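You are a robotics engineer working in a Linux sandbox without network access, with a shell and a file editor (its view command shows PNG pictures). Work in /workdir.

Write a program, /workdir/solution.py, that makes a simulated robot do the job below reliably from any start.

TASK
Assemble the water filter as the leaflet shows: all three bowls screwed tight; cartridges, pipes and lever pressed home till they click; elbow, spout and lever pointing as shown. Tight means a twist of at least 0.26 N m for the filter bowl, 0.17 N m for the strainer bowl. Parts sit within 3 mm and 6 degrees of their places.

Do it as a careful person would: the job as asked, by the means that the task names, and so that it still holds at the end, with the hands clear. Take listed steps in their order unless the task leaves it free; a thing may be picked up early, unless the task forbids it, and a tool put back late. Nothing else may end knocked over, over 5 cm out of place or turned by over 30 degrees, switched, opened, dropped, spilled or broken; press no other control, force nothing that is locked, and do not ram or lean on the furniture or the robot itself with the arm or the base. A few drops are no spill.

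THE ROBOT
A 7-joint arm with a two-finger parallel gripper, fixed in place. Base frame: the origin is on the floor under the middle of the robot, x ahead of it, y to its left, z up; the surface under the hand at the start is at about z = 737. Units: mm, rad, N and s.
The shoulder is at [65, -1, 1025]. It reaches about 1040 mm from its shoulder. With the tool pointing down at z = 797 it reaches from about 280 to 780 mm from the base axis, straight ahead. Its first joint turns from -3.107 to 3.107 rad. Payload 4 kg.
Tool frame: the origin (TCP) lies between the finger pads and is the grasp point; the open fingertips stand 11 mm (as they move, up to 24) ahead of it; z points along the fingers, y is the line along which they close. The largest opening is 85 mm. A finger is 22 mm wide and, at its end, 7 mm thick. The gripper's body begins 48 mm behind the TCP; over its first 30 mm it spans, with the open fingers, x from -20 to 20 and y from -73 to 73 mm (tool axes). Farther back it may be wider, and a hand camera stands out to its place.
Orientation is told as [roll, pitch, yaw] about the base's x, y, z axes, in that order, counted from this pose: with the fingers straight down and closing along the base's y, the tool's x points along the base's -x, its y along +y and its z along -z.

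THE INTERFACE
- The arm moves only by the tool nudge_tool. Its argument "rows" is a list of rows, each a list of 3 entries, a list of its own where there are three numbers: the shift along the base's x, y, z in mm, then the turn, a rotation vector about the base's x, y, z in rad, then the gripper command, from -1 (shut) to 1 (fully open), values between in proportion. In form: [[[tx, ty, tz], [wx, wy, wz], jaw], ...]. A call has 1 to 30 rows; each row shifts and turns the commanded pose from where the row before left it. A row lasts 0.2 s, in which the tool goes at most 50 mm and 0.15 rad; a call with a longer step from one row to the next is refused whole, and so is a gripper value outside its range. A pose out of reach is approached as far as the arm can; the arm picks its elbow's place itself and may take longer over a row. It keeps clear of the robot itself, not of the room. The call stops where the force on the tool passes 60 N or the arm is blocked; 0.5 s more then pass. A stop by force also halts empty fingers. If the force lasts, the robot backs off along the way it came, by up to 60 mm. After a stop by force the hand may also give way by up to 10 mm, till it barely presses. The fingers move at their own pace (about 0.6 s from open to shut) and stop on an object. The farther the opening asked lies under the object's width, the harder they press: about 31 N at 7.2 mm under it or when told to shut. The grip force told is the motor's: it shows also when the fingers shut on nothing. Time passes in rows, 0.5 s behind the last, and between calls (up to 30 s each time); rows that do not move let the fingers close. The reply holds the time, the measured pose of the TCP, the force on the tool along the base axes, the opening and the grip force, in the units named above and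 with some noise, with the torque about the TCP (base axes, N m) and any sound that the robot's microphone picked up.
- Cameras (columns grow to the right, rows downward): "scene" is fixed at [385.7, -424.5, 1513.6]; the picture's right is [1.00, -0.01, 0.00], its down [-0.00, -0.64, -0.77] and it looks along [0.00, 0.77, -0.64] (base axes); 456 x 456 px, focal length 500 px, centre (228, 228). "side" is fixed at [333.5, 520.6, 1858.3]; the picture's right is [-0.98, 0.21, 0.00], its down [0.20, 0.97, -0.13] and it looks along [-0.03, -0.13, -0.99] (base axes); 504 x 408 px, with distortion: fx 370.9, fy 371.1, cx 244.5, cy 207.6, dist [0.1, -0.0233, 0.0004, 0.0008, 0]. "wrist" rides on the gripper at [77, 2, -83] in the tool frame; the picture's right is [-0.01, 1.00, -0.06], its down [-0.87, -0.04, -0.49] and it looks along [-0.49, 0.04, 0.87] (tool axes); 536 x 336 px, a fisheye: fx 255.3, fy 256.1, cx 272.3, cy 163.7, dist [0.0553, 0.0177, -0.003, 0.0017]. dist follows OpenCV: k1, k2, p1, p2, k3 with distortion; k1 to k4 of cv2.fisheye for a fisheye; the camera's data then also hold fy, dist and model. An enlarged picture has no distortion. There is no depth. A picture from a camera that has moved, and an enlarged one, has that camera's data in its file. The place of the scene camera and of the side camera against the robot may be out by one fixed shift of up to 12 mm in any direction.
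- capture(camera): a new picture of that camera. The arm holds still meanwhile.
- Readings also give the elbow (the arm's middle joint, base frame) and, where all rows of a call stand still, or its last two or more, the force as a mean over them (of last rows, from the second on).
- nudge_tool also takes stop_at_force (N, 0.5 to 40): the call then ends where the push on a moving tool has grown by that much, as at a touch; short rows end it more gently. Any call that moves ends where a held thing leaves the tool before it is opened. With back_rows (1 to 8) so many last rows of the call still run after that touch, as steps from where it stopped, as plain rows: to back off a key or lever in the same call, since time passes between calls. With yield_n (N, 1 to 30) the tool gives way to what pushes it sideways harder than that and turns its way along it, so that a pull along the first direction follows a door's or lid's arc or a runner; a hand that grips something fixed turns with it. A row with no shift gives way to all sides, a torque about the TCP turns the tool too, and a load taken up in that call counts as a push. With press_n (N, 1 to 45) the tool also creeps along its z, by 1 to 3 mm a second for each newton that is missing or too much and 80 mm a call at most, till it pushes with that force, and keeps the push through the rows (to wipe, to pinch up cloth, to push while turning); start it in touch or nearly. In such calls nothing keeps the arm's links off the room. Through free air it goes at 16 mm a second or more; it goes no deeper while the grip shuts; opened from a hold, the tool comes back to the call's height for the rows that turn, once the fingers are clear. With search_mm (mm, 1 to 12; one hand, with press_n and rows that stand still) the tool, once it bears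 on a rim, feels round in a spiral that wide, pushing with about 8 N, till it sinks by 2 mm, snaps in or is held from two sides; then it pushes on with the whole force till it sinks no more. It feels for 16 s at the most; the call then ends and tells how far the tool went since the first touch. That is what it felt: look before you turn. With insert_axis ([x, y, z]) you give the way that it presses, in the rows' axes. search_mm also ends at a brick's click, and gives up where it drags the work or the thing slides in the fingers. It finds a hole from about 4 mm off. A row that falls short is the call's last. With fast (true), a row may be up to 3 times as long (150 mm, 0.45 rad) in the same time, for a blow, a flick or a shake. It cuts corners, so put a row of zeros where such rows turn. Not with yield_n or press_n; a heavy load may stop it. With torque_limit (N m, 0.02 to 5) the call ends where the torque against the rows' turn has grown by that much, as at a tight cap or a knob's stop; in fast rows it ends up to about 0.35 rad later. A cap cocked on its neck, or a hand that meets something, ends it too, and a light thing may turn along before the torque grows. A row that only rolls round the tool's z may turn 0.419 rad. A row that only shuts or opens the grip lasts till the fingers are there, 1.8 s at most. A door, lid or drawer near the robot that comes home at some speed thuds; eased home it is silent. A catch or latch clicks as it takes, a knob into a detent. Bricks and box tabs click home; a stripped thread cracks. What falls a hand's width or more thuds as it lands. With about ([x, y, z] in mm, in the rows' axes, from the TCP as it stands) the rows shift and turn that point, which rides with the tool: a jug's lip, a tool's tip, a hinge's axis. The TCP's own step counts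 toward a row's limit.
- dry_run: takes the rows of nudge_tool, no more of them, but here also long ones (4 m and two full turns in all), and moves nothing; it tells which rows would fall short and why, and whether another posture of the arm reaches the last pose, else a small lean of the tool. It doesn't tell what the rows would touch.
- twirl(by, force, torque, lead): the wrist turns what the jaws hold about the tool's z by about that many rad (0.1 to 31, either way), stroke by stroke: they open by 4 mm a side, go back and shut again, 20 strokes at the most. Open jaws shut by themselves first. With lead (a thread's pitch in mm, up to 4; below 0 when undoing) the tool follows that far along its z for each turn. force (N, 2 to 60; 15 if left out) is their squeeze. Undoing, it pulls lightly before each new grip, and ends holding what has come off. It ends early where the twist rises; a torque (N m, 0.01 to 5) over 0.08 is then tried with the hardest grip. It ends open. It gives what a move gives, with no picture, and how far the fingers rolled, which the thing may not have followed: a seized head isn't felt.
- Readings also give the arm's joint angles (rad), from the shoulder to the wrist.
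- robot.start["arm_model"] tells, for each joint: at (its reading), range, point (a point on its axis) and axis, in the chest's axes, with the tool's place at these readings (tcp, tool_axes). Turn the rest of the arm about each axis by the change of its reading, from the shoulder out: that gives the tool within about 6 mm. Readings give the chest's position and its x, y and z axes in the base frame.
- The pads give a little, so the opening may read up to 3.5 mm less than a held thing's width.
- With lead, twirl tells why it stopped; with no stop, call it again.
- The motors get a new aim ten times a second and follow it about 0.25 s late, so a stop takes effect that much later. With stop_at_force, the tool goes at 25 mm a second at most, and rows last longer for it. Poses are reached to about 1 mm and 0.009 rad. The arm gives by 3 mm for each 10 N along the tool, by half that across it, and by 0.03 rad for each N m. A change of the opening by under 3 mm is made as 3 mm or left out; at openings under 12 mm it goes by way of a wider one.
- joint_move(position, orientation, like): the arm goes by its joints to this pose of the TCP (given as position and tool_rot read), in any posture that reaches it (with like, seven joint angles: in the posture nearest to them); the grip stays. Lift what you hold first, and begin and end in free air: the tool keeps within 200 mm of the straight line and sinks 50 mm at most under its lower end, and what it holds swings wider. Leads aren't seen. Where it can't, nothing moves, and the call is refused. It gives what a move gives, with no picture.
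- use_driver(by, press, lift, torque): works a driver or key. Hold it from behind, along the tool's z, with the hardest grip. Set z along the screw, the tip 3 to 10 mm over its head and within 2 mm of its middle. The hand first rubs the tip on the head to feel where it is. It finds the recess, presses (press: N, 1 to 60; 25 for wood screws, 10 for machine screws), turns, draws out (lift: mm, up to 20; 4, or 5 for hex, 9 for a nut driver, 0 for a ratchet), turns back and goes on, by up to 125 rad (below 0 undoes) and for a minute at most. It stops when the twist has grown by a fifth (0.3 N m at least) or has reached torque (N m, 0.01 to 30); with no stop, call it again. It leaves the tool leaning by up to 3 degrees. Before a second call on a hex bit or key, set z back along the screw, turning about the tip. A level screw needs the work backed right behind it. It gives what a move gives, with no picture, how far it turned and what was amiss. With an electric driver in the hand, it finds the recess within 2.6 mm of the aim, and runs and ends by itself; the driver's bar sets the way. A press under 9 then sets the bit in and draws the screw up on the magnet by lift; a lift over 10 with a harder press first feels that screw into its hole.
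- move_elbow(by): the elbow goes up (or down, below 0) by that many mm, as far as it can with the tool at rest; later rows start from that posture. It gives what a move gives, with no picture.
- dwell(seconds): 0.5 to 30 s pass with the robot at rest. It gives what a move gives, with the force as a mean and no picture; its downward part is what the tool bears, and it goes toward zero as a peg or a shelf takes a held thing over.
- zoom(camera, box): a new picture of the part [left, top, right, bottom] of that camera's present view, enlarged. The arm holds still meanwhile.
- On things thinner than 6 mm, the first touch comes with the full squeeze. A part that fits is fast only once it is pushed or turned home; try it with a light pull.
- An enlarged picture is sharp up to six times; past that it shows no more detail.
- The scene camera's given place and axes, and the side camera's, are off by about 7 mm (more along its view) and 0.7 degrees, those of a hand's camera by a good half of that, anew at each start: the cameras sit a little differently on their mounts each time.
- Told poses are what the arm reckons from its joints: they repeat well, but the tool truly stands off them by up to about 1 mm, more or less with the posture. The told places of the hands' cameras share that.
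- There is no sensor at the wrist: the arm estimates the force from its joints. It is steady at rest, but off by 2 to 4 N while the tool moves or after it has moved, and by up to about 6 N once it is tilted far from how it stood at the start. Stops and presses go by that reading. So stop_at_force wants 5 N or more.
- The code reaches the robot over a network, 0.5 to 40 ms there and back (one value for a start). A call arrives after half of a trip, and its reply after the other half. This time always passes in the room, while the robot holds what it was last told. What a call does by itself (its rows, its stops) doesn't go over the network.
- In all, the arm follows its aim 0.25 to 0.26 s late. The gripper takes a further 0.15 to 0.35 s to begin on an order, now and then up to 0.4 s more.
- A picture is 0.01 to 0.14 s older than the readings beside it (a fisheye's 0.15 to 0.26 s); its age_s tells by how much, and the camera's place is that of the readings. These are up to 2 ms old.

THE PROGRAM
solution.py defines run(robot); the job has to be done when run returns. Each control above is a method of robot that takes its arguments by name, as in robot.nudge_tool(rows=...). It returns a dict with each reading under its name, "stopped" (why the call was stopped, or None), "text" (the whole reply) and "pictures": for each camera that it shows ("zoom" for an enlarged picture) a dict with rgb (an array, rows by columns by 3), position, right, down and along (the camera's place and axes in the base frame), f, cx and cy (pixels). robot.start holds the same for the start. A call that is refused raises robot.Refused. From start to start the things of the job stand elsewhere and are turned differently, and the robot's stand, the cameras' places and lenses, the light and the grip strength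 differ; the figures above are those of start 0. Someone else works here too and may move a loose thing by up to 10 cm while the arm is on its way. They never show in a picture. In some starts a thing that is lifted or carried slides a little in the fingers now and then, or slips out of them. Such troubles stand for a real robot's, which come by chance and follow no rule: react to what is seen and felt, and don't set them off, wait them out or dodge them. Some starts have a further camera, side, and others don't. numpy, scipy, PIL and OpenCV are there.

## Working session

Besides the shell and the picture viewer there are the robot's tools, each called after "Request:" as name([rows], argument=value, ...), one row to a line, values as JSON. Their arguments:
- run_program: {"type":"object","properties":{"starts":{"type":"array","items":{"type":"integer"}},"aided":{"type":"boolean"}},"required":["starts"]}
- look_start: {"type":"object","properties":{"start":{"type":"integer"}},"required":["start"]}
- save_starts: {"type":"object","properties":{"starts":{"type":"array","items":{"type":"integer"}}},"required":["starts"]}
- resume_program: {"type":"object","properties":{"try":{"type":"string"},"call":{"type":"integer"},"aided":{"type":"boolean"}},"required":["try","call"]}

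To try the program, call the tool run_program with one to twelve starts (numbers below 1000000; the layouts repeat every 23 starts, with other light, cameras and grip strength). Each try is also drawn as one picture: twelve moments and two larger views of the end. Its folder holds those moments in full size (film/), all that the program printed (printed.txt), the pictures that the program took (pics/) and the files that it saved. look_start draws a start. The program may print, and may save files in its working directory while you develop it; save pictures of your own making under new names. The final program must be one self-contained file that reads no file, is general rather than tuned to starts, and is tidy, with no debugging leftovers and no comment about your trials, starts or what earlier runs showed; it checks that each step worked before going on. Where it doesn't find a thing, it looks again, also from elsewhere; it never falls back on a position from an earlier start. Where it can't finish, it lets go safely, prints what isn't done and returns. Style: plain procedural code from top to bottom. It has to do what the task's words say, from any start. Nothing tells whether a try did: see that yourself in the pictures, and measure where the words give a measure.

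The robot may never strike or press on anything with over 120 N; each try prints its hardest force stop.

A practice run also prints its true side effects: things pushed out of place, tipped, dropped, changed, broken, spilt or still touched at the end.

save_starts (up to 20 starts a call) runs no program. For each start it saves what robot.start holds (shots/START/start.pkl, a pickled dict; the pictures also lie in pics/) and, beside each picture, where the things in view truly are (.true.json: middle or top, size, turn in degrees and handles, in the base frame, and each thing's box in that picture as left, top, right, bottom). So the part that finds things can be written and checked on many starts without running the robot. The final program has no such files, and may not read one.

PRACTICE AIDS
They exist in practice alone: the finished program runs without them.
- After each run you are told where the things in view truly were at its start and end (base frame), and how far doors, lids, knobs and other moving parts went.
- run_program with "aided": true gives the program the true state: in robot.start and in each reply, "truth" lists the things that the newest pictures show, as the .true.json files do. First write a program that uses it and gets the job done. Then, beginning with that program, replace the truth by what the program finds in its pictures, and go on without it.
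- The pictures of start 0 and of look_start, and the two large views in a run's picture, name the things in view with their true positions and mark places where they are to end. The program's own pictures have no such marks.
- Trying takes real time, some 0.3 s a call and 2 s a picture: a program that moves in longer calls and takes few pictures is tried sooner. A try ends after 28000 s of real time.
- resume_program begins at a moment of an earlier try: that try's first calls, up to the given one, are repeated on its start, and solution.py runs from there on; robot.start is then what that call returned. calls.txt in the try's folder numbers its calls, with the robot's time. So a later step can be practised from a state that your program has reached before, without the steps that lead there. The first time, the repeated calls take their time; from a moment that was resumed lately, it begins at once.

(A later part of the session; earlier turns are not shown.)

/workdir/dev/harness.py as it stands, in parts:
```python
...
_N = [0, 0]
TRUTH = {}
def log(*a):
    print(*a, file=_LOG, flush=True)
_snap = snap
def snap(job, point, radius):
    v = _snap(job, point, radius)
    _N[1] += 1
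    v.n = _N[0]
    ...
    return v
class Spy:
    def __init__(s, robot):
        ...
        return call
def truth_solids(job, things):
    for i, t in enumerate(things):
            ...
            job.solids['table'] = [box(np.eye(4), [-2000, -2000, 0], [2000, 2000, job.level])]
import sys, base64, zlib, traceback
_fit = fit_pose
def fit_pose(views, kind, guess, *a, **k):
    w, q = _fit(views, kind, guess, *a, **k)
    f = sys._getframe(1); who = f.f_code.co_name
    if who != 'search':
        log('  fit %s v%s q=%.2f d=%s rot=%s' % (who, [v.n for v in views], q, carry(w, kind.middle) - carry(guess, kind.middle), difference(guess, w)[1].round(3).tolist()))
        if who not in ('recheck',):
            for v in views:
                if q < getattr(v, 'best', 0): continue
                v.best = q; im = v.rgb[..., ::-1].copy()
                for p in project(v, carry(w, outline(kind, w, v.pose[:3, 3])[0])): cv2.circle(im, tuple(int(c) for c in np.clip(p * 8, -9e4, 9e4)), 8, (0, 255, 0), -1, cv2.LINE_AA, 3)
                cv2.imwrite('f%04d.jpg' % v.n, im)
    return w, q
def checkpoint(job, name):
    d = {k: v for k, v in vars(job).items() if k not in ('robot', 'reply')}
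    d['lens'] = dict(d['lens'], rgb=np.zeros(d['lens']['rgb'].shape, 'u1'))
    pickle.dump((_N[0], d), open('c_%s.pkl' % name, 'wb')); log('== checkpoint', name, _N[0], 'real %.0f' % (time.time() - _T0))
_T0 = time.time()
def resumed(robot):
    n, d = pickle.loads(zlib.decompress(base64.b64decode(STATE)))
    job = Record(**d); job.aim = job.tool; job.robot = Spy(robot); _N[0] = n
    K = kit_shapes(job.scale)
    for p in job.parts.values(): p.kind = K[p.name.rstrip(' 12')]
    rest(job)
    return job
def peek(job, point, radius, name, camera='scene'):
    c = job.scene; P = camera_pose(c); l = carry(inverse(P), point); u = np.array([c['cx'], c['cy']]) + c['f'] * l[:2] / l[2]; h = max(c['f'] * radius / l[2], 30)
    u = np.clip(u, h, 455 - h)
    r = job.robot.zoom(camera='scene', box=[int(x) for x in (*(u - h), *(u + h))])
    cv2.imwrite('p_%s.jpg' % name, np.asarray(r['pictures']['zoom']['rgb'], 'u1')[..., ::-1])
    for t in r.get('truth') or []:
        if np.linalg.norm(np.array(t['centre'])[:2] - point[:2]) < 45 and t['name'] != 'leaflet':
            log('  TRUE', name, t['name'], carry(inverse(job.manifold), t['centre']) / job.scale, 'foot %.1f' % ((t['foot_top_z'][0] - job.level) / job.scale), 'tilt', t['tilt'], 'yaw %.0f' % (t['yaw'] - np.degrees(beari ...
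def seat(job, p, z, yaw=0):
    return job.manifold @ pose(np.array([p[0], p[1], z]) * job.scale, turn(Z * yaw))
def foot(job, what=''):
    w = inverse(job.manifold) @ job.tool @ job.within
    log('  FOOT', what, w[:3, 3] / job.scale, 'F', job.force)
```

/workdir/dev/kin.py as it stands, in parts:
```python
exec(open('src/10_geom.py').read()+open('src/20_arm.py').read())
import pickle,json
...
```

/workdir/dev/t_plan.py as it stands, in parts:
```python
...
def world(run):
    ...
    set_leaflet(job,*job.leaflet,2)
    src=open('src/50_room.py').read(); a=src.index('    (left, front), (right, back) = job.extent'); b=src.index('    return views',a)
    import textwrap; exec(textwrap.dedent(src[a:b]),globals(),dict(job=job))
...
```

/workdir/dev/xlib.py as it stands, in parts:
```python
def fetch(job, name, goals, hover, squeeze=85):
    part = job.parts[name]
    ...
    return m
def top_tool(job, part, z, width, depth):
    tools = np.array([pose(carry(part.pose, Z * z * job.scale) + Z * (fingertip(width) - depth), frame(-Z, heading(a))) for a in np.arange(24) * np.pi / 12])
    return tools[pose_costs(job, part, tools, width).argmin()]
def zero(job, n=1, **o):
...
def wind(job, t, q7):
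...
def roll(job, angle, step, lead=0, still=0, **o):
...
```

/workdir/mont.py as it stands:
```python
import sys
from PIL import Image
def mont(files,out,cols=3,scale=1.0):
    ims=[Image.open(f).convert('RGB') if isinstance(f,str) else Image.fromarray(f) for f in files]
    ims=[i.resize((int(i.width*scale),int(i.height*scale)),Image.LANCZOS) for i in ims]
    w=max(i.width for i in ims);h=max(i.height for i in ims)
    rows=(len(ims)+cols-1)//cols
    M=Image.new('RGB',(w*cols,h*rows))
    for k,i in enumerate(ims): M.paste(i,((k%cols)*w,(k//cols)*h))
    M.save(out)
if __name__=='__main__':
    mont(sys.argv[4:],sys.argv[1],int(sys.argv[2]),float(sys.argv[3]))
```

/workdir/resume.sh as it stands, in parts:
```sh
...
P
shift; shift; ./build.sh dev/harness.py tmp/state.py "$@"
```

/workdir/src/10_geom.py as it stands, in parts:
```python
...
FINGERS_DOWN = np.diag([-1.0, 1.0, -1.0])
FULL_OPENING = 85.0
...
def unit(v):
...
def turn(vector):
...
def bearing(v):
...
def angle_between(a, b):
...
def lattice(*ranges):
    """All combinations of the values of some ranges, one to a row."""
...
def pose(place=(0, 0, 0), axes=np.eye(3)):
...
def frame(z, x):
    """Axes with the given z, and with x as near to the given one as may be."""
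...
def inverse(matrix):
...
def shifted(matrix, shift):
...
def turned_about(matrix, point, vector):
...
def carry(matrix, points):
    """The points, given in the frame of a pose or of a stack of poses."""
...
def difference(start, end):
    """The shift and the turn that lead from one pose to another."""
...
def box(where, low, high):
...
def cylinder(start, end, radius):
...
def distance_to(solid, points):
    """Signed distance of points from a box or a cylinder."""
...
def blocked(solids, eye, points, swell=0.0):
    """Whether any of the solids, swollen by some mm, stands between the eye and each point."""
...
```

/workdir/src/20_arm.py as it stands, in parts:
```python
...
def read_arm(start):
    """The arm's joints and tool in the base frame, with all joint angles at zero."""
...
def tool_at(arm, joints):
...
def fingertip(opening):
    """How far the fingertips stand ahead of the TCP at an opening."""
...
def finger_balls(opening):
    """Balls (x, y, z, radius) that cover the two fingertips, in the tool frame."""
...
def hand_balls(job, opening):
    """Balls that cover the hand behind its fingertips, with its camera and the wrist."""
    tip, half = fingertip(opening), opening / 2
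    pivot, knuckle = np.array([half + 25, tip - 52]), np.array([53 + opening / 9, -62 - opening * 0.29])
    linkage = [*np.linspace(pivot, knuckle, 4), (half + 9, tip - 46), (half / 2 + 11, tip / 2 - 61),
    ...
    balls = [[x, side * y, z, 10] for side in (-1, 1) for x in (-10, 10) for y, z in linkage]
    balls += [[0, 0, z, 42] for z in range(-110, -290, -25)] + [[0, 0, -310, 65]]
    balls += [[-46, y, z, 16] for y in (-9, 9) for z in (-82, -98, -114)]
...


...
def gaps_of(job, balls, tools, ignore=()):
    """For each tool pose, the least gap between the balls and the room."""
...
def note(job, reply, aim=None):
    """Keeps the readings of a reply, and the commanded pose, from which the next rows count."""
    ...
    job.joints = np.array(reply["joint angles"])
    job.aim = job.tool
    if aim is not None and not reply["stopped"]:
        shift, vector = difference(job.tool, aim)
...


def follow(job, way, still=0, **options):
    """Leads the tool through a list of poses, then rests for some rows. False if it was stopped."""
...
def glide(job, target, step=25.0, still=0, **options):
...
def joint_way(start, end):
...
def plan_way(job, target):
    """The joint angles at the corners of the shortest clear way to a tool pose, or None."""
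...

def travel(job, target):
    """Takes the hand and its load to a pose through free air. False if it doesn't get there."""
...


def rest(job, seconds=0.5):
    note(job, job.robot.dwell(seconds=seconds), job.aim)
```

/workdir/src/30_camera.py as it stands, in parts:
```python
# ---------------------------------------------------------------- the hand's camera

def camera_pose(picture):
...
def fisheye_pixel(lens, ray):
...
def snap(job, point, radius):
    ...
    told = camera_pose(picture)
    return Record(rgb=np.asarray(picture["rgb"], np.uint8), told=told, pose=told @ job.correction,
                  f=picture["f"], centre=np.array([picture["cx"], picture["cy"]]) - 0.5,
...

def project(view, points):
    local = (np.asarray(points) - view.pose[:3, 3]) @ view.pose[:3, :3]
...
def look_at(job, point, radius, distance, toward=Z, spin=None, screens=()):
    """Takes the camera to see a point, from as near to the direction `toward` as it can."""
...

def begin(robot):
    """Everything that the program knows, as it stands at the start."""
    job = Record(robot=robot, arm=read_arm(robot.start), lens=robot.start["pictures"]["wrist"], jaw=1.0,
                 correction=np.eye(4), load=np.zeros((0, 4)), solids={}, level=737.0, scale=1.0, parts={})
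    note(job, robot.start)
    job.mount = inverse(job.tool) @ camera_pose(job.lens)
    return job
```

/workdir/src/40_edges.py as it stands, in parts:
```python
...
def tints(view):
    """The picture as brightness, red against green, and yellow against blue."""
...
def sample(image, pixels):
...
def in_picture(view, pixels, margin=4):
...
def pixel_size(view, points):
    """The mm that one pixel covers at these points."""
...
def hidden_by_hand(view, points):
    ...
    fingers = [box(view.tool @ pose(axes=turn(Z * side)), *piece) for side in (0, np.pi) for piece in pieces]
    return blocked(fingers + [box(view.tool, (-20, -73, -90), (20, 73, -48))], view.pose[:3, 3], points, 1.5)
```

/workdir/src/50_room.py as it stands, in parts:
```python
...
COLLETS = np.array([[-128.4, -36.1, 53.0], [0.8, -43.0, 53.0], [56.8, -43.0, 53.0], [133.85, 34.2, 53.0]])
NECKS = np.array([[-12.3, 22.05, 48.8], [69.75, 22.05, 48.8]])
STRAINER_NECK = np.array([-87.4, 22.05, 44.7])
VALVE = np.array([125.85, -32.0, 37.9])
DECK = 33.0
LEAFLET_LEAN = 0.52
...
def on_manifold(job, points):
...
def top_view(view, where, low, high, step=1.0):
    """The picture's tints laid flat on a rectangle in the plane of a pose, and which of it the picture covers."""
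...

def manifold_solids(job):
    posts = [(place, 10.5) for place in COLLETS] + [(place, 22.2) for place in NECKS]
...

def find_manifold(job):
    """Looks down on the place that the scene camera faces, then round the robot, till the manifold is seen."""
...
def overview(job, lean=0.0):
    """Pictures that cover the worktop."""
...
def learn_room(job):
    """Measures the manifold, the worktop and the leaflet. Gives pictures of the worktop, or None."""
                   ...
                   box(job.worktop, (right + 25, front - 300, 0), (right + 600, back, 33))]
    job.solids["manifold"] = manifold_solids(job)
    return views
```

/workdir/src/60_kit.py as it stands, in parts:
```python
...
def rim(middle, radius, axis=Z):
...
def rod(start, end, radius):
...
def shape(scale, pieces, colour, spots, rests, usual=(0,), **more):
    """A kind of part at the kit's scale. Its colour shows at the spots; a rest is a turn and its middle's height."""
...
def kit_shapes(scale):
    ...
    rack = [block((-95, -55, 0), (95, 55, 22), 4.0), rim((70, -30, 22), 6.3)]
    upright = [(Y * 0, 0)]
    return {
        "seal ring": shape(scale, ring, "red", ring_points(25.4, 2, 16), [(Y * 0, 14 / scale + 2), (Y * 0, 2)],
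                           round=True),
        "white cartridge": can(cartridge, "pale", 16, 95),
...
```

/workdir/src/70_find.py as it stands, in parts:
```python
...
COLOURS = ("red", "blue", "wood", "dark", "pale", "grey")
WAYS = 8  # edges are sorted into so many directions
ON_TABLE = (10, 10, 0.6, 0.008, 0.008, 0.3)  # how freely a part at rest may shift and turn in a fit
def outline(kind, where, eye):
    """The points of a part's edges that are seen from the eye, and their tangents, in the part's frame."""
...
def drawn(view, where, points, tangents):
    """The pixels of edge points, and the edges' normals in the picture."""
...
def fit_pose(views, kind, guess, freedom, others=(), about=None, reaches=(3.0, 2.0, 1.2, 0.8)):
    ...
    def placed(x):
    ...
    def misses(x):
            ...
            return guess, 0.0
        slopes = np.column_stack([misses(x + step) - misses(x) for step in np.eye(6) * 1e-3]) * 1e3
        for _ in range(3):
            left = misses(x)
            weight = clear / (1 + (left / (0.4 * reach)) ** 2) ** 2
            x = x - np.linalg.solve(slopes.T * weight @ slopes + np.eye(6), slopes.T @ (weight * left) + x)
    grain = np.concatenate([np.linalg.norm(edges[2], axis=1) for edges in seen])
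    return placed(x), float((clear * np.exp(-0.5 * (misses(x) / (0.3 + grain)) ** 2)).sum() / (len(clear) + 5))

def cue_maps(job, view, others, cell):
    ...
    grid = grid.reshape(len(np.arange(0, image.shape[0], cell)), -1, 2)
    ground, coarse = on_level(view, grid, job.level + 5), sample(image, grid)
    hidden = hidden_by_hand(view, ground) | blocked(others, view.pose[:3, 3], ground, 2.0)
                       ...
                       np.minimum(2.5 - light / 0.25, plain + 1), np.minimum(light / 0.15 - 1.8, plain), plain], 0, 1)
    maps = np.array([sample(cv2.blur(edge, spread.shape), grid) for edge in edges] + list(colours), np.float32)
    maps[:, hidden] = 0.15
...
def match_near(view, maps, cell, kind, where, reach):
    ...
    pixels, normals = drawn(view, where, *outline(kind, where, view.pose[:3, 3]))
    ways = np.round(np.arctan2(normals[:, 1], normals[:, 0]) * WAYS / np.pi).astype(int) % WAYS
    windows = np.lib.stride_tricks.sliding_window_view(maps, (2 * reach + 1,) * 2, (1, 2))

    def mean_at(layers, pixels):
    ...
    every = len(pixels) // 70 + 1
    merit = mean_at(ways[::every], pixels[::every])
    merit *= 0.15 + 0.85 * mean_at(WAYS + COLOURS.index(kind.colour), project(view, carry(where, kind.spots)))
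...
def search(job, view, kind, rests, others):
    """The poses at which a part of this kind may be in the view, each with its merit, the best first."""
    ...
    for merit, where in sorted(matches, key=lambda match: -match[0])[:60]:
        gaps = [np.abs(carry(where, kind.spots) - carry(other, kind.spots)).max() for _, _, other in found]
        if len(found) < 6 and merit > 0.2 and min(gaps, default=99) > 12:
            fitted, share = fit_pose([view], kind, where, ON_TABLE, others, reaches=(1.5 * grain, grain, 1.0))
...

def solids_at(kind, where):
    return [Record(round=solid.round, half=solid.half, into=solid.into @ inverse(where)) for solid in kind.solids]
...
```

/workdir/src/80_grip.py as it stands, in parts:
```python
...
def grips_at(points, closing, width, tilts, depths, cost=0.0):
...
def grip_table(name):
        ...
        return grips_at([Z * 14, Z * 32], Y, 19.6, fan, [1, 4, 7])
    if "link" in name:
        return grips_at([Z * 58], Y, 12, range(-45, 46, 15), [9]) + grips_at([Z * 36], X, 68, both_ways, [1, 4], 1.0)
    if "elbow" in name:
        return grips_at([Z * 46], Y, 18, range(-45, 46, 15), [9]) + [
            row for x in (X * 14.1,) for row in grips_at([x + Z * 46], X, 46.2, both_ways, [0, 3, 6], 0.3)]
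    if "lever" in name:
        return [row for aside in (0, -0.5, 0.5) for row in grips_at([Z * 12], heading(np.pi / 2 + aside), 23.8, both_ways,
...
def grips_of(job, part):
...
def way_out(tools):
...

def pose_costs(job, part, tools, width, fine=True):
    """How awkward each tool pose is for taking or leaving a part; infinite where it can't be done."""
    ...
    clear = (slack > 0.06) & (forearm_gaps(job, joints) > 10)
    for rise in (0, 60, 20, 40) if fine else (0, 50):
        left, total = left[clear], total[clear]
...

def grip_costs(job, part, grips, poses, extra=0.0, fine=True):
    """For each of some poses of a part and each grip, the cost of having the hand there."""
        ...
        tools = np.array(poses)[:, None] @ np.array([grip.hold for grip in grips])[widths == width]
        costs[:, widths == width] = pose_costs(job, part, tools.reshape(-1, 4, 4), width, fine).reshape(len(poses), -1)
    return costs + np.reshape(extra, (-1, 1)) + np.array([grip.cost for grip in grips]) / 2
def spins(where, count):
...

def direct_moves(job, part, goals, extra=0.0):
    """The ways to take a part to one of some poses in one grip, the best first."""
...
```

```bash
cd /workdir; r=$(ls -t runs | head -1); echo $r; W=330 ./lg.sh $r | grep -v -E "seal ring|^inspect|^travel True|saf: 9|fit take" | sed 's/; the commanded.*//; s/{press_n.*3}//'
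```

```text
015_start5
fit inspect v[46,49] q=0.84 d=[ 0.23 0. -1.07] rot=[-0.001,-0.009,0.004]
#56 n=3 p=[706.0,2.4,821.3] F=[-0.33,-0.28,1.04] M=[-0.1,0.13,0.03] w=12.0 g=71.1 
take True width 12.2 tilt 30 cost 0.2
fit see_in_hand v[61] q=0.76 d=[ 0.18 -0.12 0.06] rot=[-0.003,-0.007,-0.001]
FOOT [ 29.09 -42.57 58.64] F [ 0.2 -0.7 0. ]
fit see_in_hand v[64] q=0.78 d=[-0.05 -0.37 0.06] rot=[-0.007,-0.004,0.001]
#66 n=6  p=[472.3,138.4,850.7] F=[0.02,-2.19,8.02] M=[-0.27,0.07,0.01] w=12.0 g=70.5 [the tool went since the first touch: [-0.7,0.8,-1.6],heard: snap,stopped in row 6: it sank and bears again,or is held from two sides
FOOT [ 30.65 -43.98 30.51] F [ 0.02 -2.19 8.02]
fit see_in_hand v[68] q=0.72 d=[-0.02 0.12 -0.05] rot=[0.004,0.001,-0.001]
FOOT [ 30.36 -43.78 30.45] F [-1.19 -0.27 1.44]
TRUE link link pipe [ 28.44 -43.14 65.17] foot 32.7 tilt 0 yaw 180
fit inspect v[74,77] q=0.73 d=[ 0.23 0.11 -0.34] rot=[-0.003,0.005,-0.017]
#83 n=3 p=[692.4,-134.5,771.7] F=[0.45,0.87,0.21] M=[-0.15,0.17,0.12] w=46.7 g=70.1 
take True width 47.0 tilt 90 cost 1.7
fit see_in_hand v[89] q=0.66 d=[-0.72 -0.45 -0.63] rot=[-0.005,0.004,0.004]
FOOT [-128.37 -35.84 59.72] F [ 2.2 -1.4 2.2]
fit see_in_hand v[92] q=0.65 d=[-0.41 -0.16 -0.41] rot=[-0.0,0.001,0.002]
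#94 n=6  p=[382.0,233.2,827.0] F=[1.67,-1.71,11.72] M=[-0.15,-0.14,0.26] w=46.7 g=69.4 [the tool went since the first touch: [0.3,1.2,-1.7],heard: snap,stopped in row 6: it sank and bears again,or is held from two sides
FOOT [-130.31 -33.48 33.02] F [ 1.67 -1.71 11.72]
fit see_in_hand v[96] q=0.56 d=[ 0.28 -0.04 -0. ] rot=[-0.007,0.001,-0.001]
FOOT [-129.94 -33.48 33. ] F [ 0.97 -0.66 2.23]
TRUE inle inlet elbow [-116.39 -27.03 61.24] foot 32.7 tilt 0 yaw 219
fit inspect v[103,106] q=0.85 d=[ 0.69 -0.14 -0.38] rot=[-0.003,0.011,0.006]
#112 n=3 p=[754.3,-141.7,775.5] F=[1.56,0.43,0.38] M=[0.05,0.26,0.11] w=24.3 g=70.7 
take True width 24.2 tilt 0 cost 0.4
fit see_in_hand v[117] q=0.85 d=[0.05 0.2 0.17] rot=[0.007,-0.007,0.003]
FOOT [126.47 -31.58 56.37] F [-0.1 -0.1 0.4]
fit see_in_hand v[120] q=0.86 d=[-0.03 0.19 0.34] rot=[0.0,0.0,0.001]
#122 n=6  p=[555.0,69.2,815.2] F=[-1.62,0.63,12.57] M=[-0.06,0.29,0.04] w=24.3 g=70.6 [the tool went since the first touch: [0.1,0.4,-10.3],heard: snap,stopped in row 6: it sank and bears again,or is held from two sides
FOOT [125.09 -32.23 39.3 ] F [-1.62 0.63 12.57]
fit see_in_hand v[124] q=0.85 d=[0.14 0.07 0.05] rot=[0.006,-0.007,0.001]
FOOT [125.13 -31.94 39.46] F [-1.88 0.89 1.39]
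TRUE tap tap lever [125.82 -46. 49.44] foot 38.6 tilt 0 yaw -0
fit inspect v[130,133] q=0.69 d=[ 0.97 0.37 -0.57] rot=[0.008,-0.006,0.037]
#139 n=3 p=[769.4,28.4,883.5] F=[-0.05,0.37,0.3] M=[-0.04,0.18,0.14] w=12.0 g=70.5 
take True width 12.2 tilt 15 cost 0.1
fit see_in_hand v[143] q=0.69 d=[-0.16 -0.22 0.56] rot=[-0.018,-0.005,-0.0]
FOOT [133.72 34.35 58.43] F [ 0.4 0.2 -0.5]
fit see_in_hand v[146] q=0.72 d=[-0.08 -0.14 0.46] rot=[-0.01,-0.009,-0.0]
#148 n=6  p=[607.8,110.7,913.0] F=[-0.75,0.28,8.78] M=[0.04,-0.26,0.1] w=12.0 g=70.1 [the tool went since the first touch: [-1.3,0.1,-20.2],heard: snap,stopped in row 6: it sank and bears again,or is held from two sides
FOOT [137.01 32.33 31.76] F [-0.75 0.28 8.78]
fit see_in_hand v[150] q=0.66 d=[-0.06 -0.1 0. ] rot=[0.001,-0.001,0.0]
FOOT [137.04 32.43 31.76] F [-5.2 -0.67 2.32]
TRUE curv curved spout [165.77 33.11 111.38] foot 32.7 tilt 0 yaw -0
fit inspect v[156,159] q=0.89 d=[-0.15 -0.73 -0.45] rot=[0.0,-0.003,0.0]
take True width 57.2 tilt 12 cost 0.4
fit see_in_hand v[170] q=0.81 d=[-0.43 0.46 -0.69] rot=[-0.014,0.004,-0.0]
FOOT [-12.24 22.52 52.08] F [ 1. 0.2 -0.6]
fit inspect v[177,180] q=0.80 d=[ 0.39 -0.69 0.12] rot=[-0.001,-0.0,0.003]
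fit inspect v[177,180] q=0.58 d=[ 1.52 -1.73 -0.3 ] rot=[-0.04,-0.028,-0.015]
#186 n=3 p=[91.3,461.4,784.6] F=[-0.04,0.0,0.12] M=[0.04,0.02,0.07] w=54.1 g=70.0 
take True width 54.3 tilt 75 cost 2.2
fit see_in_hand v[191] q=0.48 d=[-0.17 0.04 -0.29] rot=[-0.006,-0.002,-0.001]
FOOT [-11.75 21.45 52.41] F [-1.3 -1.1 -0.7]
#193 n=16 {saf: 6} p=[491.6,217.2,857.3] F=[-1.5,-0.9,0.9] M=[-0.02,0.17,0.38] w=54.4 g=70.9 ["stopped in row 6: the force on the tool changed by as much as was asked
FOOT [-12.38 21.9 51.44] F [-1.5 -0.9 0.9]
#202 n=16 {torque_limit: 0.25} p=[496.4,208.4,905.7] F=[0.9,0.4,-0.4] M=[-0.02,0.23,-0.01] w=51.2 g=0.0 
TRUE a filter manifold [ 0.05 -0.42 25.85] foot -0.7 tilt 0 yaw -0
#207 n=16 {torque_limit: 0.25} p=[495.6,208.2,904.6] F=[-0.4,-0.4,-0.6] M=[0.11,-0.04,0.03] w=51.2 g=0.1 
TRUE a filter manifold [ 0.05 -0.42 25.85] foot -0.7 tilt 0 yaw -0
M [-0.01,0.07,-0.02,0.01,-0.01,0.0,-0.04,0.02,-0.04,0.02,-0.04,0.03,-0.02,-0.03,-0.02,0.03,0.02,0.09,-0.09,-0.01,-0.03,0.1,-0.01,-0.03,0.01,-0.02,0.03,-0.03,-0.07,-0.1] [ 0.4 0.6 -0.1]
TRUE a filter manifold [ 0.05 -0.42 25.85] foot -0.7 tilt 0 yaw -0
M [-0.16,-0.07,-0.03,0.0,-0.02,0.03,0.0,0.01,-0.11,0.05,-0.01,0.03,-0.08,0.02,-0.03,-0.05,-0.05,-0.1,-0.04,0.05,-0.14,-0.04,0.03,-0.08,-0.06,-0.02,0.04,-0.02,-0.03,-0.02] [ 0.9 0.4 -0.4]
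TRUE a filter manifold [ 0.05 -0.42 25.85] foot -0.7 tilt 0 yaw -0
TRUE fil filter manifold [ 0.05 -0.42 25.85] foot -0.7 tilt 0 yaw -0
take False width 19.9 tilt 15 cost 0.1
travel False
e2
m = fetch(job,strainer gauze,spins(seat(job,STRAINER_NECK,33),24),16)
File "solution.py",line 1336,in fetch
see_in_hand(job)
~~~~~~~~~~~^^^^^
File "solution.py",line 1221,in see_in_hand
view = snap(job,carry(where,part.kind.middle * 0.7),part.kind.size + 15)
^^^^^^^^^
AttributeError: NoneType object has no attribute kind
```

```bash
cd /workdir
r=015_start5; python3 mont.py tmp/a.png 6 0.55 runs/$r/f0{061,089,117,143,184,191}.jpg; sed -n '/#187 /,/#196 /p' runs/$r/log.txt | cut -c1-150
```

```text
   #187 nudge n=6  t=410 p=[91.3, 461.6, 844.5] F=[-0.2, 1.0, -2.0] M=[-0.27, 0.06, -0.11] w=54.1 g=70.4 q3=-0.04 q7=0.73  (1.5s)
   REFUSED joint_move it found no way there; nothing moved
   #188 nudge n=27  t=416 p=[492.2, 216.4, 993.6] F=[-1.5, -0.9, -0.4] M=[-0.1, 0.23, 0.24] w=54.1 g=70.1 q3=1.33 q7=-1.70  (4.6s)
   #189 joint n=0 dq=0.01 dp=[-0.4 -0.1 -0. ] t=420 p=[491.2, 216.6, 873.2] F=[-0.6, -1.5, -1.6] M=[-0.11, 0.12, 0.23] w=54.4 g=71.2 q3=-0.01 q7=-2.62
travel True
   #190 dwell n=0 {'seconds': 0.5} t=421 p=[491.2, 216.7, 873.2] F=[-0.53, -1.51, -1.53] M=[-0.11, 0.12, 0.24] w=54.4 g=70.3 q3=-0.01 q7=-2.62  (0.8s)
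   #191 zoom 
  fit see_in_hand v[191] q=0.48 d=[-0.17  0.04 -0.29] rot=[-0.006, -0.002, -0.001]
   #192 nudge n=1  t=422 p=[491.8, 216.4, 858.3] F=[-1.3, -1.1, -0.7] M=[-0.13, 0.15, 0.38] w=54.4 g=70.4 q3=-0.01 q7=-2.63  (0.7s)
  FOOT  [-11.75  21.45  52.41] F [-1.3 -1.1 -0.7]
   #193 nudge n=16 {'stop_at_force': 6} t=424 p=[491.6, 217.2, 857.3] F=[-1.5, -0.9, 0.9] M=[-0.02, 0.17, 0.38] w=54.4 g=70.9 q3=-0.00 q7=-2.63 ["stop
  FOOT  [-12.38  21.9   51.44] F [-1.5 -0.9  0.9]
   #194 nudge n=3  t=425 p=[491.6, 217.2, 857.3] F=[-1.55, -0.96, 0.75] M=[-0.03, 0.17, 0.4] w=78.4 g=0.1 q3=-0.00 q7=-2.63  (2.4s)
   #195 nudge n=5  t=427 p=[491.8, 216.3, 917.4] F=[-1.2, -1.3, -1.1] M=[-0.25, 0.24, 0.09] w=78.4 g=0.0 q3=0.01 q7=-2.55  (0.9s)
   #196 nudge n=3  t=428 p=[491.8, 216.3, 917.3] F=[-1.13, -1.31, -1.14] M=[-0.25, 0.22, 0.1] w=68.5 g=0.0 q3=0.01 q7=-2.55  (0.6s)
```

View /workdir/tmp/a.png

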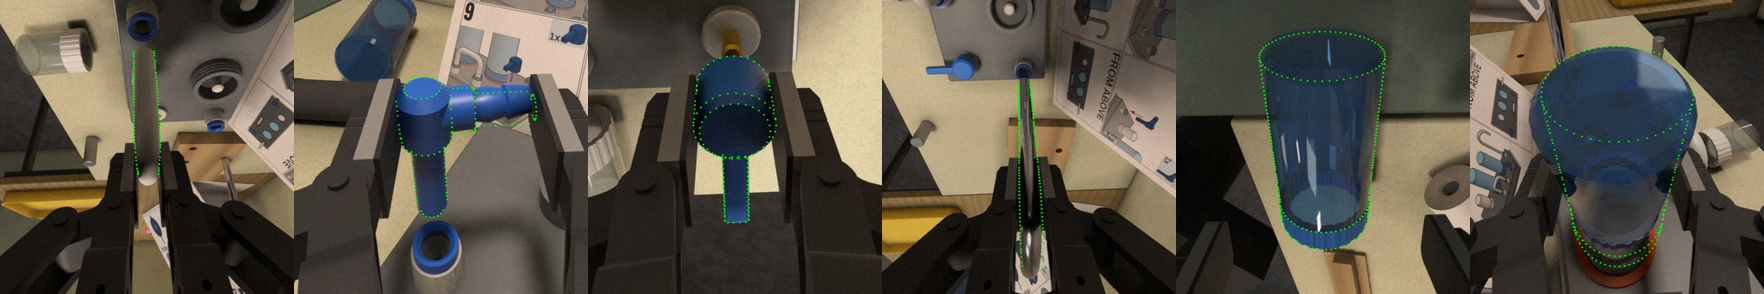

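```bash
cd /workdir && python3 - <<'E'
def edit(f,*pairs):
    s=open(f).read()
    for a,b in pairs:
        if isinstance(a,tuple):
            i=s.index(a[0]); j=s.index(a[1],i) if a[1] else len(s); s=s[:i]+b+s[j:]
        else:
            assert a in s,a; s=s.replace(a,b)
    open(f,'w').write(s)
open('ed.py','w').write('''def edit(f,*pairs):
    s=open(f).read()
    for a,b in pairs:
        if isinstance(a,tuple):
            i=s.index(a[0]); j=s.index(a[1],i+1) if a[1] else len(s); s=s[:i]+b+s[j:]
        else:
            assert a in s,a; s=s.replace(a,b)
    open(f,'w').write(s)
''')
edit('src/20_arm.py',
(('    pivot, knuckle =','    balls += [[0, 0, z, 42]'),'''    outer = np.linspace((half + 25.5, tip - 51), (55.5 + opening / 12, -63.5 - opening * 0.28), 6)
    inner = [*np.linspace((half + 7.5, tip - 44.5), (13, -77), 5), (5, -66), (30, -80), (46, -84)]
    balls = [[x, side * y, z, 7] for side in (-1, 1) for links, wide in ((outer, 7), (inner, 13))
             for y, z in links for x in (-wide, 0, wide)]
'''),
(('def travel(job','def rest('),'''def swing_to(job, joints):
    """Goes straight to some joint angles: by the joints, or where that is refused, piece by piece by rows."""
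    tool = tool_at(job.arm, joints[None])[0]
    angles = Rotation.from_matrix(tool[:3, :3] @ FINGERS_DOWN).as_euler("xyz")
    way = tool_at(job.arm, joint_way(job.joints, joints))[1:]
    for piece in np.array_split(way, min(len(way), 4)):
        try:
            note(job, job.robot.joint_move(position=tool[:3, 3].tolist(), orientation=angles.tolist(),
                                           like=joints.tolist()), tool)
            break
        except job.robot.Refused:
            if not follow(job, piece):
                break
    shift, vector = difference(job.tool, tool)
    return not job.reply["stopped"] and np.linalg.norm(shift) < 12 and np.linalg.norm(vector) < 0.06


def travel(job, target):
    """Takes the hand and its load to a pose through free air. False if it doesn't get there."""
    way = plan_way(job, target)
    return way is not None and all(swing_to(job, joints) for joints in way)


'''),
('''    job.aim = job.tool
''','''    job.heard += reply["text"].count("heard: snap")
    job.aim = job.tool
'''))
edit('src/30_camera.py',
(('def snap(','def project'),'''def enlarge(job, camera, middle, half):
    """A view of the square round a pixel of a camera."""
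    size = np.array(job.lenses[camera]["rgb"].shape[1::-1])
    half = np.clip(half, size.max() / 13, size.min() / 2.4)
    middle = np.clip(middle, half, size - half)
    square = [int(v) for v in np.round([*(middle - half), *(middle + half)])]
    picture = job.robot.zoom(camera=camera, box=square)["pictures"]["zoom"]
    told = camera_pose(picture)
    return Record(rgb=np.asarray(picture["rgb"], np.uint8), told=told, pose=told @ job.corrections[camera],
                  f=picture["f"], centre=np.array([picture["cx"], picture["cy"]]) - 0.5, tool=job.tool, opening=job.opening)


def snap(job, point, radius):
    """The hand camera's view of a ball round a point, from where the hand is."""
    lens, ray = job.lenses["wrist"], carry(inverse(job.tool @ job.mount), point)
    return enlarge(job, "wrist", fisheye_pixel(lens, ray), lens["f"] * np.arctan2(radius, np.linalg.norm(ray)))


def snap_from_afar(job, point, radius):
    """The scene camera's view of a ball round a point."""
    lens = job.lenses["scene"]
    ray = carry(inverse(camera_pose(lens) @ job.corrections["scene"]), point)
    return enlarge(job, "scene", [lens["cx"], lens["cy"]] + lens["f"] * ray[:2] / ray[2], lens["f"] * radius / ray[2])


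def second_view(job, point, radius):
    """A list with the scene camera's view of a point, or an empty one if that camera couldn't be aligned."""
    return [snap_from_afar(job, point, radius)] if job.scene_aligned else []


'''),
(('def begin(',None),'''def begin(robot):
    """Everything that the program knows, as it stands at the start."""
    job = Record(robot=robot, arm=read_arm(robot.start), lenses=robot.start["pictures"], scene_aligned=False,
                 corrections={"wrist": np.eye(4), "scene": np.eye(4)}, jaw=1.0, heard=0, held=None,
                 load=np.zeros((0, 4)), solids={}, level=737.0, scale=1.0, parts={})
    note(job, robot.start)
    job.mount = inverse(job.tool) @ camera_pose(job.lenses["wrist"])
    return job


'''),("the hand's camera\n","the cameras\n"))
edit('src/40_edges.py',('''    return blocked(fingers + [box(view.tool, (-20, -73, -90), (20, 73, -48))], view.pose[:3, 3], points, 1.5)''',
'''    body = [box(view.tool, (-20, -68, -90), (20, 68, -52)), cylinder(*carry(view.tool, [-75 * Z, -350 * Z]), 42)]
    return blocked(fingers + body, view.pose[:3, 3], points, 1.5)'''))
edit('src/50_room.py',('job.correction','job.corrections["wrist"]'),(('def manifold_solids','def find_manifold'),''),('    job.solids["manifold"] = manifold_solids(job)\n',''),('DECK = 33.0','DECK = 32.7'))
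edit('src/60_kit.py',('    upright = [(Y * 0, 0)]\n','''    manifold = [Record(solids=[box(np.eye(4), (-160, -66, 0), (160, 66, DECK))], edges=[], flanks=[])]
    posts = [(place, 9.4, 9.4) for place in COLLETS] + [(place, 22.2, 17.2) for place in NECKS]
    for place, outer, inner in posts + [(STRAINER_NECK, 14.2, 10.5), (VALVE, 11.9, 11.9), (VALVE + 12.6 * Z, 3.75, 3.75)]:
        manifold += [rod((*place[:2], DECK), place, outer)] + [rim(place, radius) for radius in {outer, inner}]
    manifold += [rim(place, 5) for place in NECKS]
'''),('''    return {
''','''    return {
        "manifold": shape(scale, manifold, "blue", COLLETS, [], round=False),
'''))
E
python3 - <<'E'
import os; os.chdir('/workdir'); exec(open('ed.py').read())
edit('src/70_find.py',
('''        slopes = np.column_stack''','''        grain = np.concatenate([np.linalg.norm(edges[2], axis=1) for edges in seen]) + 0.3
        slopes = np.column_stack'''),
('weight = clear / (1 + (left / (0.4 * reach)) ** 2) ** 2','weight = clear * (0.6 / grain / (1 + (left / (0.4 * reach)) ** 2)) ** 2'),
(('    grain = np.concatenate([np.linalg.norm(edges[2], axis=1) for edges in seen])\n','    ground, coarse'),'''    return placed(x), float((clear * np.exp(-0.5 * (misses(x) / grain) ** 2)).sum() / (len(clear) + 5))


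def coarse_pixels(view, cell):
    return np.stack(np.meshgrid(np.arange(0, view.rgb.shape[1], cell), np.arange(0, view.rgb.shape[0], cell)), -1)


def edge_maps(view, cell):
    """Coarse maps of the picture's edges, one for each of the WAYS, with `cell` pixels to a cell."""
    image = tints(view)
    down, right = (slope / (image[..., :1] + 25) for slope in np.gradient(image, axis=(0, 1)))
    rises = [np.linalg.norm(right * np.cos(a) + down * np.sin(a), axis=2) for a in np.arange(WAYS) * np.pi / WAYS]
    rises = np.maximum(np.array(rises) - 1.5 * np.roll(rises, WAYS // 2, 0), 0) ** 2
    spread = np.ones((int(cell) * 2 + 1,) * 2)
    edges = [cv2.dilate((rise / (rise + 0.016 ** 2)).astype(np.float32), spread) for rise in rises]
    return np.array([sample(cv2.blur(edge - 0.5 * across, spread.shape), coarse_pixels(view, cell))
                     for edge, across in zip(edges, np.roll(edges, WAYS // 2, 0))])


def ways_of(normals):
    return np.round(np.arctan2(normals[:, 1], normals[:, 0]) * WAYS / np.pi).astype(int) % WAYS


def fit_among(views, kind, poses, shifts, freedom, others=(), about=None):
    """As fit_pose, but starting from the first pose and from the likeliest of all the poses at all the shifts."""
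    merit, count = np.zeros((len(poses), len(shifts))), np.full((len(poses), 1), 10)
    for view in views:
        cell = max(1.3 / pixel_size(view, carry(poses[0], kind.middle)), 1.0)
        maps = np.pad(edge_maps(view, cell), ((0, 0), (1, 1), (1, 1)), constant_values=0.15)
        for k, where in enumerate(poses):
            points, tangents = (column[::2] for column in outline(kind, where, view.pose[:3, 3]))
            world, (pixels, normals) = carry(where, points), drawn(view, where, points, tangents)
            shown = in_picture(view, pixels) & ~hidden_by_hand(view, world) & ~blocked(others, view.pose[:3, 3], world, -1.0)
            cells = np.round(project(view, world[shown] + shifts[:, None]) / cell) + 1
            cells = np.clip(cells, 0, np.array(maps.shape[:0:-1]) - 1).astype(int)
            merit[k] += maps[ways_of(normals[shown]), cells[..., 1], cells[..., 0]].sum(1)
            count[k] += shown.sum()
    guesses = [poses[0]]
    for k in np.argsort(-(merit / count).ravel())[:40]:
        guess = shifted(poses[k // len(shifts)], shifts[k % len(shifts)])
        if len(guesses) < 6 and min(apart(kind, guess, other) for other in guesses) > 3.5:
            guesses.append(guess)
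    fits = [fit_pose(views, kind, guess, freedom, others, about) for guess in guesses]
    return fits[int(np.argmax([share + 0.015 * (k == 0) for k, (_, share) in enumerate(fits)]))]


def apart(kind, one, other):
    """How far a part moves, at the most, from one pose to another."""
    points = np.array([kind.middle + Z * kind.size, kind.middle - Z * kind.size]) if kind.round else kind.balls[:, :3]
    return np.linalg.norm(carry(one, points) - carry(other, points), axis=1).max()


def cue_maps(job, view, others, cell):
    """The edge maps, and then maps of how well the picture shows each of the COLOURS."""
    image, grid = tints(view), coarse_pixels(view, cell)
'''),
('np.array([sample(cv2.blur(edge, spread.shape), grid) for edge in edges] + list(colours), np.float32)','np.vstack([edge_maps(view, cell), colours]).astype(np.float32)'),
('''    ways = np.round(np.arctan2(normals[:, 1], normals[:, 0]) * WAYS / np.pi).astype(int) % WAYS
    windows''','    windows'),('mean_at(ways[::every]','mean_at(ways_of(normals[::every])'),
('''        gaps = [np.abs(carry(where, kind.spots) - carry(other, kind.spots)).max() for _, _, other in found]
        if len(found) < 6 and merit > 0.2 and min(gaps, default=99) > 12:''','''        if len(found) < 6 and merit > 0.2 and all(apart(kind, where, other) > 14 for _, _, other in found):'''),
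(('def solids_at',None),''))
E
cat > src/75_stock.py <<'E'
# ---------------------------------------------------------------- keeping track of the parts

PIPES = {"link pipe": pose((-50, -30, 3)), "curved spout": pose((-40.5, 35, 2.5), turn(Y * 0.025))}  # in the rack
FLAT = (3, 3, 0.05, 0.001, 0.001, 0.05)  # the freedom of a thing that only slides on the table
SEEN = 0.45  # the least share of its outline by which a thing counts as seen


def solids_at(kind, where):
    return [Record(round=solid.round, half=solid.half, into=solid.into @ inverse(where)) for solid in kind.solids]


def set_pose(job, part, where):
    """Notes where a part is; None while it is held or lost."""
    part.pose = where
    job.solids[part.name] = [] if where is None else solids_at(part.kind, where)
    if where is not None:
        part.last = carry(where, part.kind.middle)


def screens_for(job, name):
    """All that may hide the thing of this name."""
    return job.screens + [solid for other in ("manifold", *job.parts) if other != name for solid in job.solids.get(other, [])]


def swivelled(kind, where, angles):
    return [turned_about(where, carry(where, kind.middle), Z * angle) for angle in angles]


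def set_manifold(job, where):
    """Notes where the manifold is, and with it the parts that sit on it."""
    for part in job.parts.values():
        if part.seated:
            set_pose(job, part, where @ inverse(job.manifold) @ part.pose)
    job.manifold = where
    job.solids["manifold"] = solids_at(job.kinds["manifold"], where)


def track_manifold(job, views):
    """Follows a small shift of the manifold. False if the views don't show it."""
    kind = job.kinds["manifold"]
    where, share = fit_among(views, kind, swivelled(kind, job.manifold, (0, -0.03, 0.03, -0.06, 0.06)),
                             lattice((-9, 10, 3), (-9, 10, 3), (0, 1)), FLAT, screens_for(job, "manifold"))
    if share > SEEN:
        set_manifold(job, pose([*where[:2, 3], job.level], frame(Z, where[:3, 0])))
    return share > SEEN


def refind_manifold(job):
    """Looks for the manifold from above, within a hand's width of where it was."""
    kind = job.kinds["manifold"]
    for lean in (0.35, 0.0):
        toward = Z - lean * job.worktop[:3, 1]
        view = look_at(job, on_manifold(job, 45 * Z), 260, 400, toward)
        if view and not track_manifold(job, [view]):
            where, share = fit_among([view], kind, swivelled(kind, job.manifold, np.arange(-0.8, 0.8, 0.03)),
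                                     lattice((-105, 106, 3), (-105, 106, 3), (0, 1)), FLAT, job.screens)
            if share > 0.35:
                set_manifold(job, where)
        view = look_at(job, on_manifold(job, 45 * Z), 160, 250, toward)
        if view and track_manifold(job, [view]):
            return True
    return False


def align_scene_camera(job):
    """Corrects the scene camera's pose, by the manifold as the hand's camera has measured it."""
    kind, told = job.kinds["manifold"], camera_pose(job.lenses["scene"])
    for places, radius, reach in (([0], 220, 45), ([-80, 80], 100, 3)):
        views = [snap_from_afar(job, on_manifold(job, (x, 0, 45)), radius) for x in places]
        shifts = lattice((-reach, reach + 1, 1.5), (-reach, reach + 1, 1.5), (0, 1)) @ told[:3, :3].T
        where, share = fit_among(views, kind, [job.manifold], shifts, (3, 3, 6, 0.006, 0.006, 0.006),
                                 screens_for(job, "manifold"), told)
        job.corrections["scene"] = inverse(told) @ job.manifold @ inverse(where) @ views[0].pose
    job.scene_aligned = share > SEEN


def leads_in(job, part, views):
    """The poses at which a part may be in some views, the likeliest first."""
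    kind = part.kind
    rests = kind.rests if part.strayed else [kind.rests[k] for k in kind.usual]
    others = job.screens + job.solids["manifold"] if part.name == "pipe rack" else screens_for(job, part.name)
    found = [lead for view in views for lead in search(job, view, kind, rests, others)]
    leads = []
    for merit, where in sorted(found, key=lambda lead: -lead[0]):
        if merit > 0.36 and all(np.linalg.norm(carry(where, kind.middle) - carry(lead, kind.middle)) > 20 for lead in leads):
            leads.append(where)
    return leads


def note_lead(job, part, where):
    """Notes where a loose part is; the rack takes its pipes along."""
    set_pose(job, part, where)
    if part.name == "pipe rack" and where is not None:
        for name, place in PIPES.items():
            if job.parts[name].racked:
                set_pose(job, job.parts[name], where @ pose(place[:3, 3] * job.scale, place[:3, :3]))


def take_stock(job, views):
    """Finds all the parts roughly, the plainest to see first."""
    job.kinds = kit_shapes(job.scale)
    for name in ("pipe rack", *PIPES, "seal ring 1", "seal ring 2", "filter bowl 1", "filter bowl 2", "black cartridge",
                 "inlet elbow", "tap lever", "white cartridge", "strainer gauze", "strainer bowl"):
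        job.parts[name] = Record(name=name, kind=job.kinds[name.rstrip(" 12")], pose=None, last=None,
                                 racked=name in PIPES, strayed=False, seated=False)
    set_manifold(job, job.manifold)
    for part in job.parts.values():
        if not part.racked:
            note_lead(job, part, next(iter(leads_in(job, part, views)), None))
    align_scene_camera(job)
    locate(job, job.parts["pipe rack"])
    del job.solids["unseen"]


def note_rail(job, part, view):
    """Notes the piece of rail on which a ring rests, by the run of the edges that show through the ring."""
    flat, _ = top_view(view, pose(part.pose[:3, 3]), (-20, -20), (20, 20), 0.5)
    back, right = np.gradient(flat, axis=(0, 1))
    inside = np.hypot(*np.mgrid[-20:20:0.5, -20:20:0.5]) < 19 * job.scale
    across = np.angle(((right + 1j * back) ** 2)[inside].sum()) / 2
    rail = pose(part.pose[:3, 3], turn(Z * across))
    job.solids["rail of " + part.name] = [box(rail, (-10, -48, -20), (10, 48, 0)), box(rail, (-22, -48, -20), (22, 48, -8))]


def close_views(job, part):
    """Two views of a part from near by."""
    middle, inward = part.last, -unit(part.last * [1, 1, 0])
    if part.name in PIPES and part.pose[2, 2] > 0.7:
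        front = part.pose[:3, 1] * np.sign(part.pose[:3, 1] @ inward)
        middle, sides = middle - 20 * Z, [Z + 0.9 * front + side * part.pose[:3, 0] for side in (-0.6, 0.6)]
    else:
        sides = [Z + 0.6 * inward, Z]
    size = min(part.kind.size, 60 if part.name in PIPES else 120)
    views = [look_at(job, middle, size + 25, max(210, 2.6 * size), side, screens=screens_for(job, part.name)) for side in sides]
    return [view for view in views if view]


def inspect(job, part):
    """Measures a loose part's pose from near by. False if it isn't there."""
    kind, views = part.kind, close_views(job, part)
    if not views:
        return False
    others, fits = screens_for(job, part.name), []
    for flip in (0, np.pi) if part.name == "pipe rack" or kind.round and abs(part.pose[2, 2]) < 0.5 else (0,):
        fits.append(fit_among(views, kind, swivelled(kind, part.pose, flip + np.array([0, -0.1, 0.1, -0.2, 0.2])),
                              lattice((-9, 10, 3), (-9, 10, 3), (0, 1)), (10, 10, 1, 0.03, 0.03, 0.3), others))
    where, share = max(fits, key=lambda fit: fit[1])
    if share > SEEN:
        note_lead(job, part, where)
        if "ring" in part.name and 7 < where[2, 3] - job.level < 20:
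            note_rail(job, part, views[-1])
    return share > SEEN


def recheck(job, view):
    """Finds anew those loose parts that a view no longer shows where they were."""
    missing = []
    for part in job.parts.values():
        if part.pose is not None and not part.seated and not part.racked:
            others, points = screens_for(job, part.name), carry(part.pose, part.kind.spots)
            shown = in_picture(view, project(view, points), 15) & ~hidden_by_hand(view, points)
            if (shown & ~blocked(others, view.pose[:3, 3], points)).mean() > 0.7:
                if fit_pose([view], part.kind, part.pose, ON_TABLE, others)[1] < 0.38:
                    missing.append((part, part.pose))
    for part, _ in missing:
        set_pose(job, part, None)
    for part, before in missing:
        leads = [lead for lead in leads_in(job, part, [view]) if np.linalg.norm(carry(lead, part.kind.middle) - part.last) < 130]
        note_lead(job, part, next(iter(leads), before))


def locate(job, part):
    """Measures where a loose part is now, and looks farther and farther round if it isn't where it was."""
    view = None if part.last is None else look_at(job, part.last, 215, 380, screens=job.screens)
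    if view:
        recheck(job, view)
    if part.pose is not None and inspect(job, part):
        return True
    if part.racked and locate(job, job.parts["pipe rack"]) and inspect(job, part):
        return True
    last, part.racked = part.last, False
    for lean in (None, 0.0, 0.45):
        if lean is None:
            views = [] if last is None else [look_at(job, last, 215, 380, screens=job.screens)]
        else:
            views, part.strayed = overview(job, lean), True
        for where in leads_in(job, part, [view for view in views if view])[:2 if lean is None else 4]:
            note_lead(job, part, where)
            if inspect(job, part):
                return True
    set_pose(job, part, None)
    return False


E
python3 - <<'E'
import os; os.chdir('/workdir'); exec(open('ed.py').read())
edit('src/80_grip.py',
(('    if "link" in name','    if "lever" in name'),'''    if "link" in name:
        return grips_at([Z * 58], Y, 12, range(-45, 46, 15), [6, 9]) + grips_at([Z * 38], X, 68, both_ways, [1, 4], 1.0)
    if "elbow" in name:
        return (grips_at([Z * 46], Y, 18, range(-45, 46, 15), [9]) + grips_at([(14.1, 0, 46)], X, 46.2, both_ways, [0, 3, 6], 0.3)
                + grips_at([Z * 20, Z * 12], X, 11.6, both_ways, [1, 4], 0.6))
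'''),
(('def direct_moves',None),'''def likenesses(part, where):
    """The poses that can't be told from this one."""
    return spins(where, 24 if part.kind.round else 1)


def free_spots(job, part):
    """Three places on the worktop, at an easy reach, where a part may be laid down."""
    points = carry(job.worktop, lattice(*zip(job.extent[0] + 65, job.extent[1] - 65, (15, 15)), (4, 5)))
    solids = [solid for name, solids in job.solids.items() if name not in ("table", part.name) for solid in solids]
    room = np.min([distance_to(solid, points) for solid in solids], 0)
    merit = np.minimum(room, part.kind.size + 45) - 0.15 * np.abs(np.hypot(points[:, 0], points[:, 1]) - 520)
    spots = []
    for _ in range(3):
        spots.append(points[merit.argmax()] - 4 * Z)
        merit[np.linalg.norm(points - spots[-1], axis=1) < 90] = -np.inf
    return spots


def rests_at(job, part, spot):
    """The poses in which a part may be laid down at a spot, clear of all else."""
    poses = np.array([pose(spot, turn(Z * yaw)) @ lie for lie in part.kind.rests[:2]
                      for yaw in np.arange(0, 6.2, 7 if part.kind.round and abs(lie[2, 2]) > 0.9 else np.pi / 4)])
    grounded = (carry(poses, part.kind.balls[:, :3])[..., 2] - part.kind.balls[:, 3]).min(1) < job.level + 2
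    return poses[grounded & (gaps_of(job, part.kind.balls, poses, ("table", part.name)) > 8)]


def best_moves(grips, starts, take, goals, leave):
    total = take.min(0) + leave.min(0)
    return [Record(cost=total[k], grip=grips[k], start=starts[take[:, k].argmin()], goal=goals[leave[:, k].argmin()],
                   final=True) for k in np.argsort(total)[:6] if np.isfinite(total[k])]


def plan_moves(job, part, goals, extra=0.0):
    """Ways to take a part to one of some poses, or to a rest from where that is easier; the best first.

    With no goals, ways to take it to a free spot.
    """
    grips, starts = grips_of(job, part), likenesses(part, part.pose)
    take = grip_costs(job, part, grips, starts)
    leave = grip_costs(job, part, grips, goals, extra) if goals else np.zeros((1, len(grips)))
    moves = best_moves(grips, starts, take, goals, leave) if goals else []
    for spot in free_spots(job, part):
        if min((move.cost for move in moves), default=np.inf) < 2.6 or np.isinf(take.min()):
            break
        for where in rests_at(job, part, spot):
            between = likenesses(part, where)
            there = grip_costs(job, part, grips, between)
            for move in best_moves(grips, starts, take, between, there)[:1]:
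                move.cost, move.final = move.cost + (there.min(0) + leave.min(0)).min() + 1.0, False
                moves.append(move)
    return sorted((move for move in moves if np.isfinite(move.cost)), key=lambda move: move.cost)


'''),('tools, width, fine=True)','tools, width)'),('(0, 60, 20, 40) if fine else (0, 50)','(0, 60, 20, 40)'),('extra=0.0, fine=True','extra=0.0'),(', width, fine)',', width)'))
E
cat > src/85_hand.py <<'E'
# ---------------------------------------------------------------- taking and leaving parts

def stand_still(job, count, **options):
    note(job, job.robot.nudge_tool(rows=[[[0, 0, 0], [0, 0, 0], job.jaw]] * count, **options), None if options else job.aim)


def set_jaws(job, opening):
    job.jaw = float(np.clip(2 * opening / FULL_OPENING - 1, -1, 1))
    stand_still(job, 3)


def rise(job, height=60):
    return glide(job, shifted(job.aim, way_out(job.tool) * height), 14)


def hold(job, part, where):
    """Notes that a part is in the hand, at this pose."""
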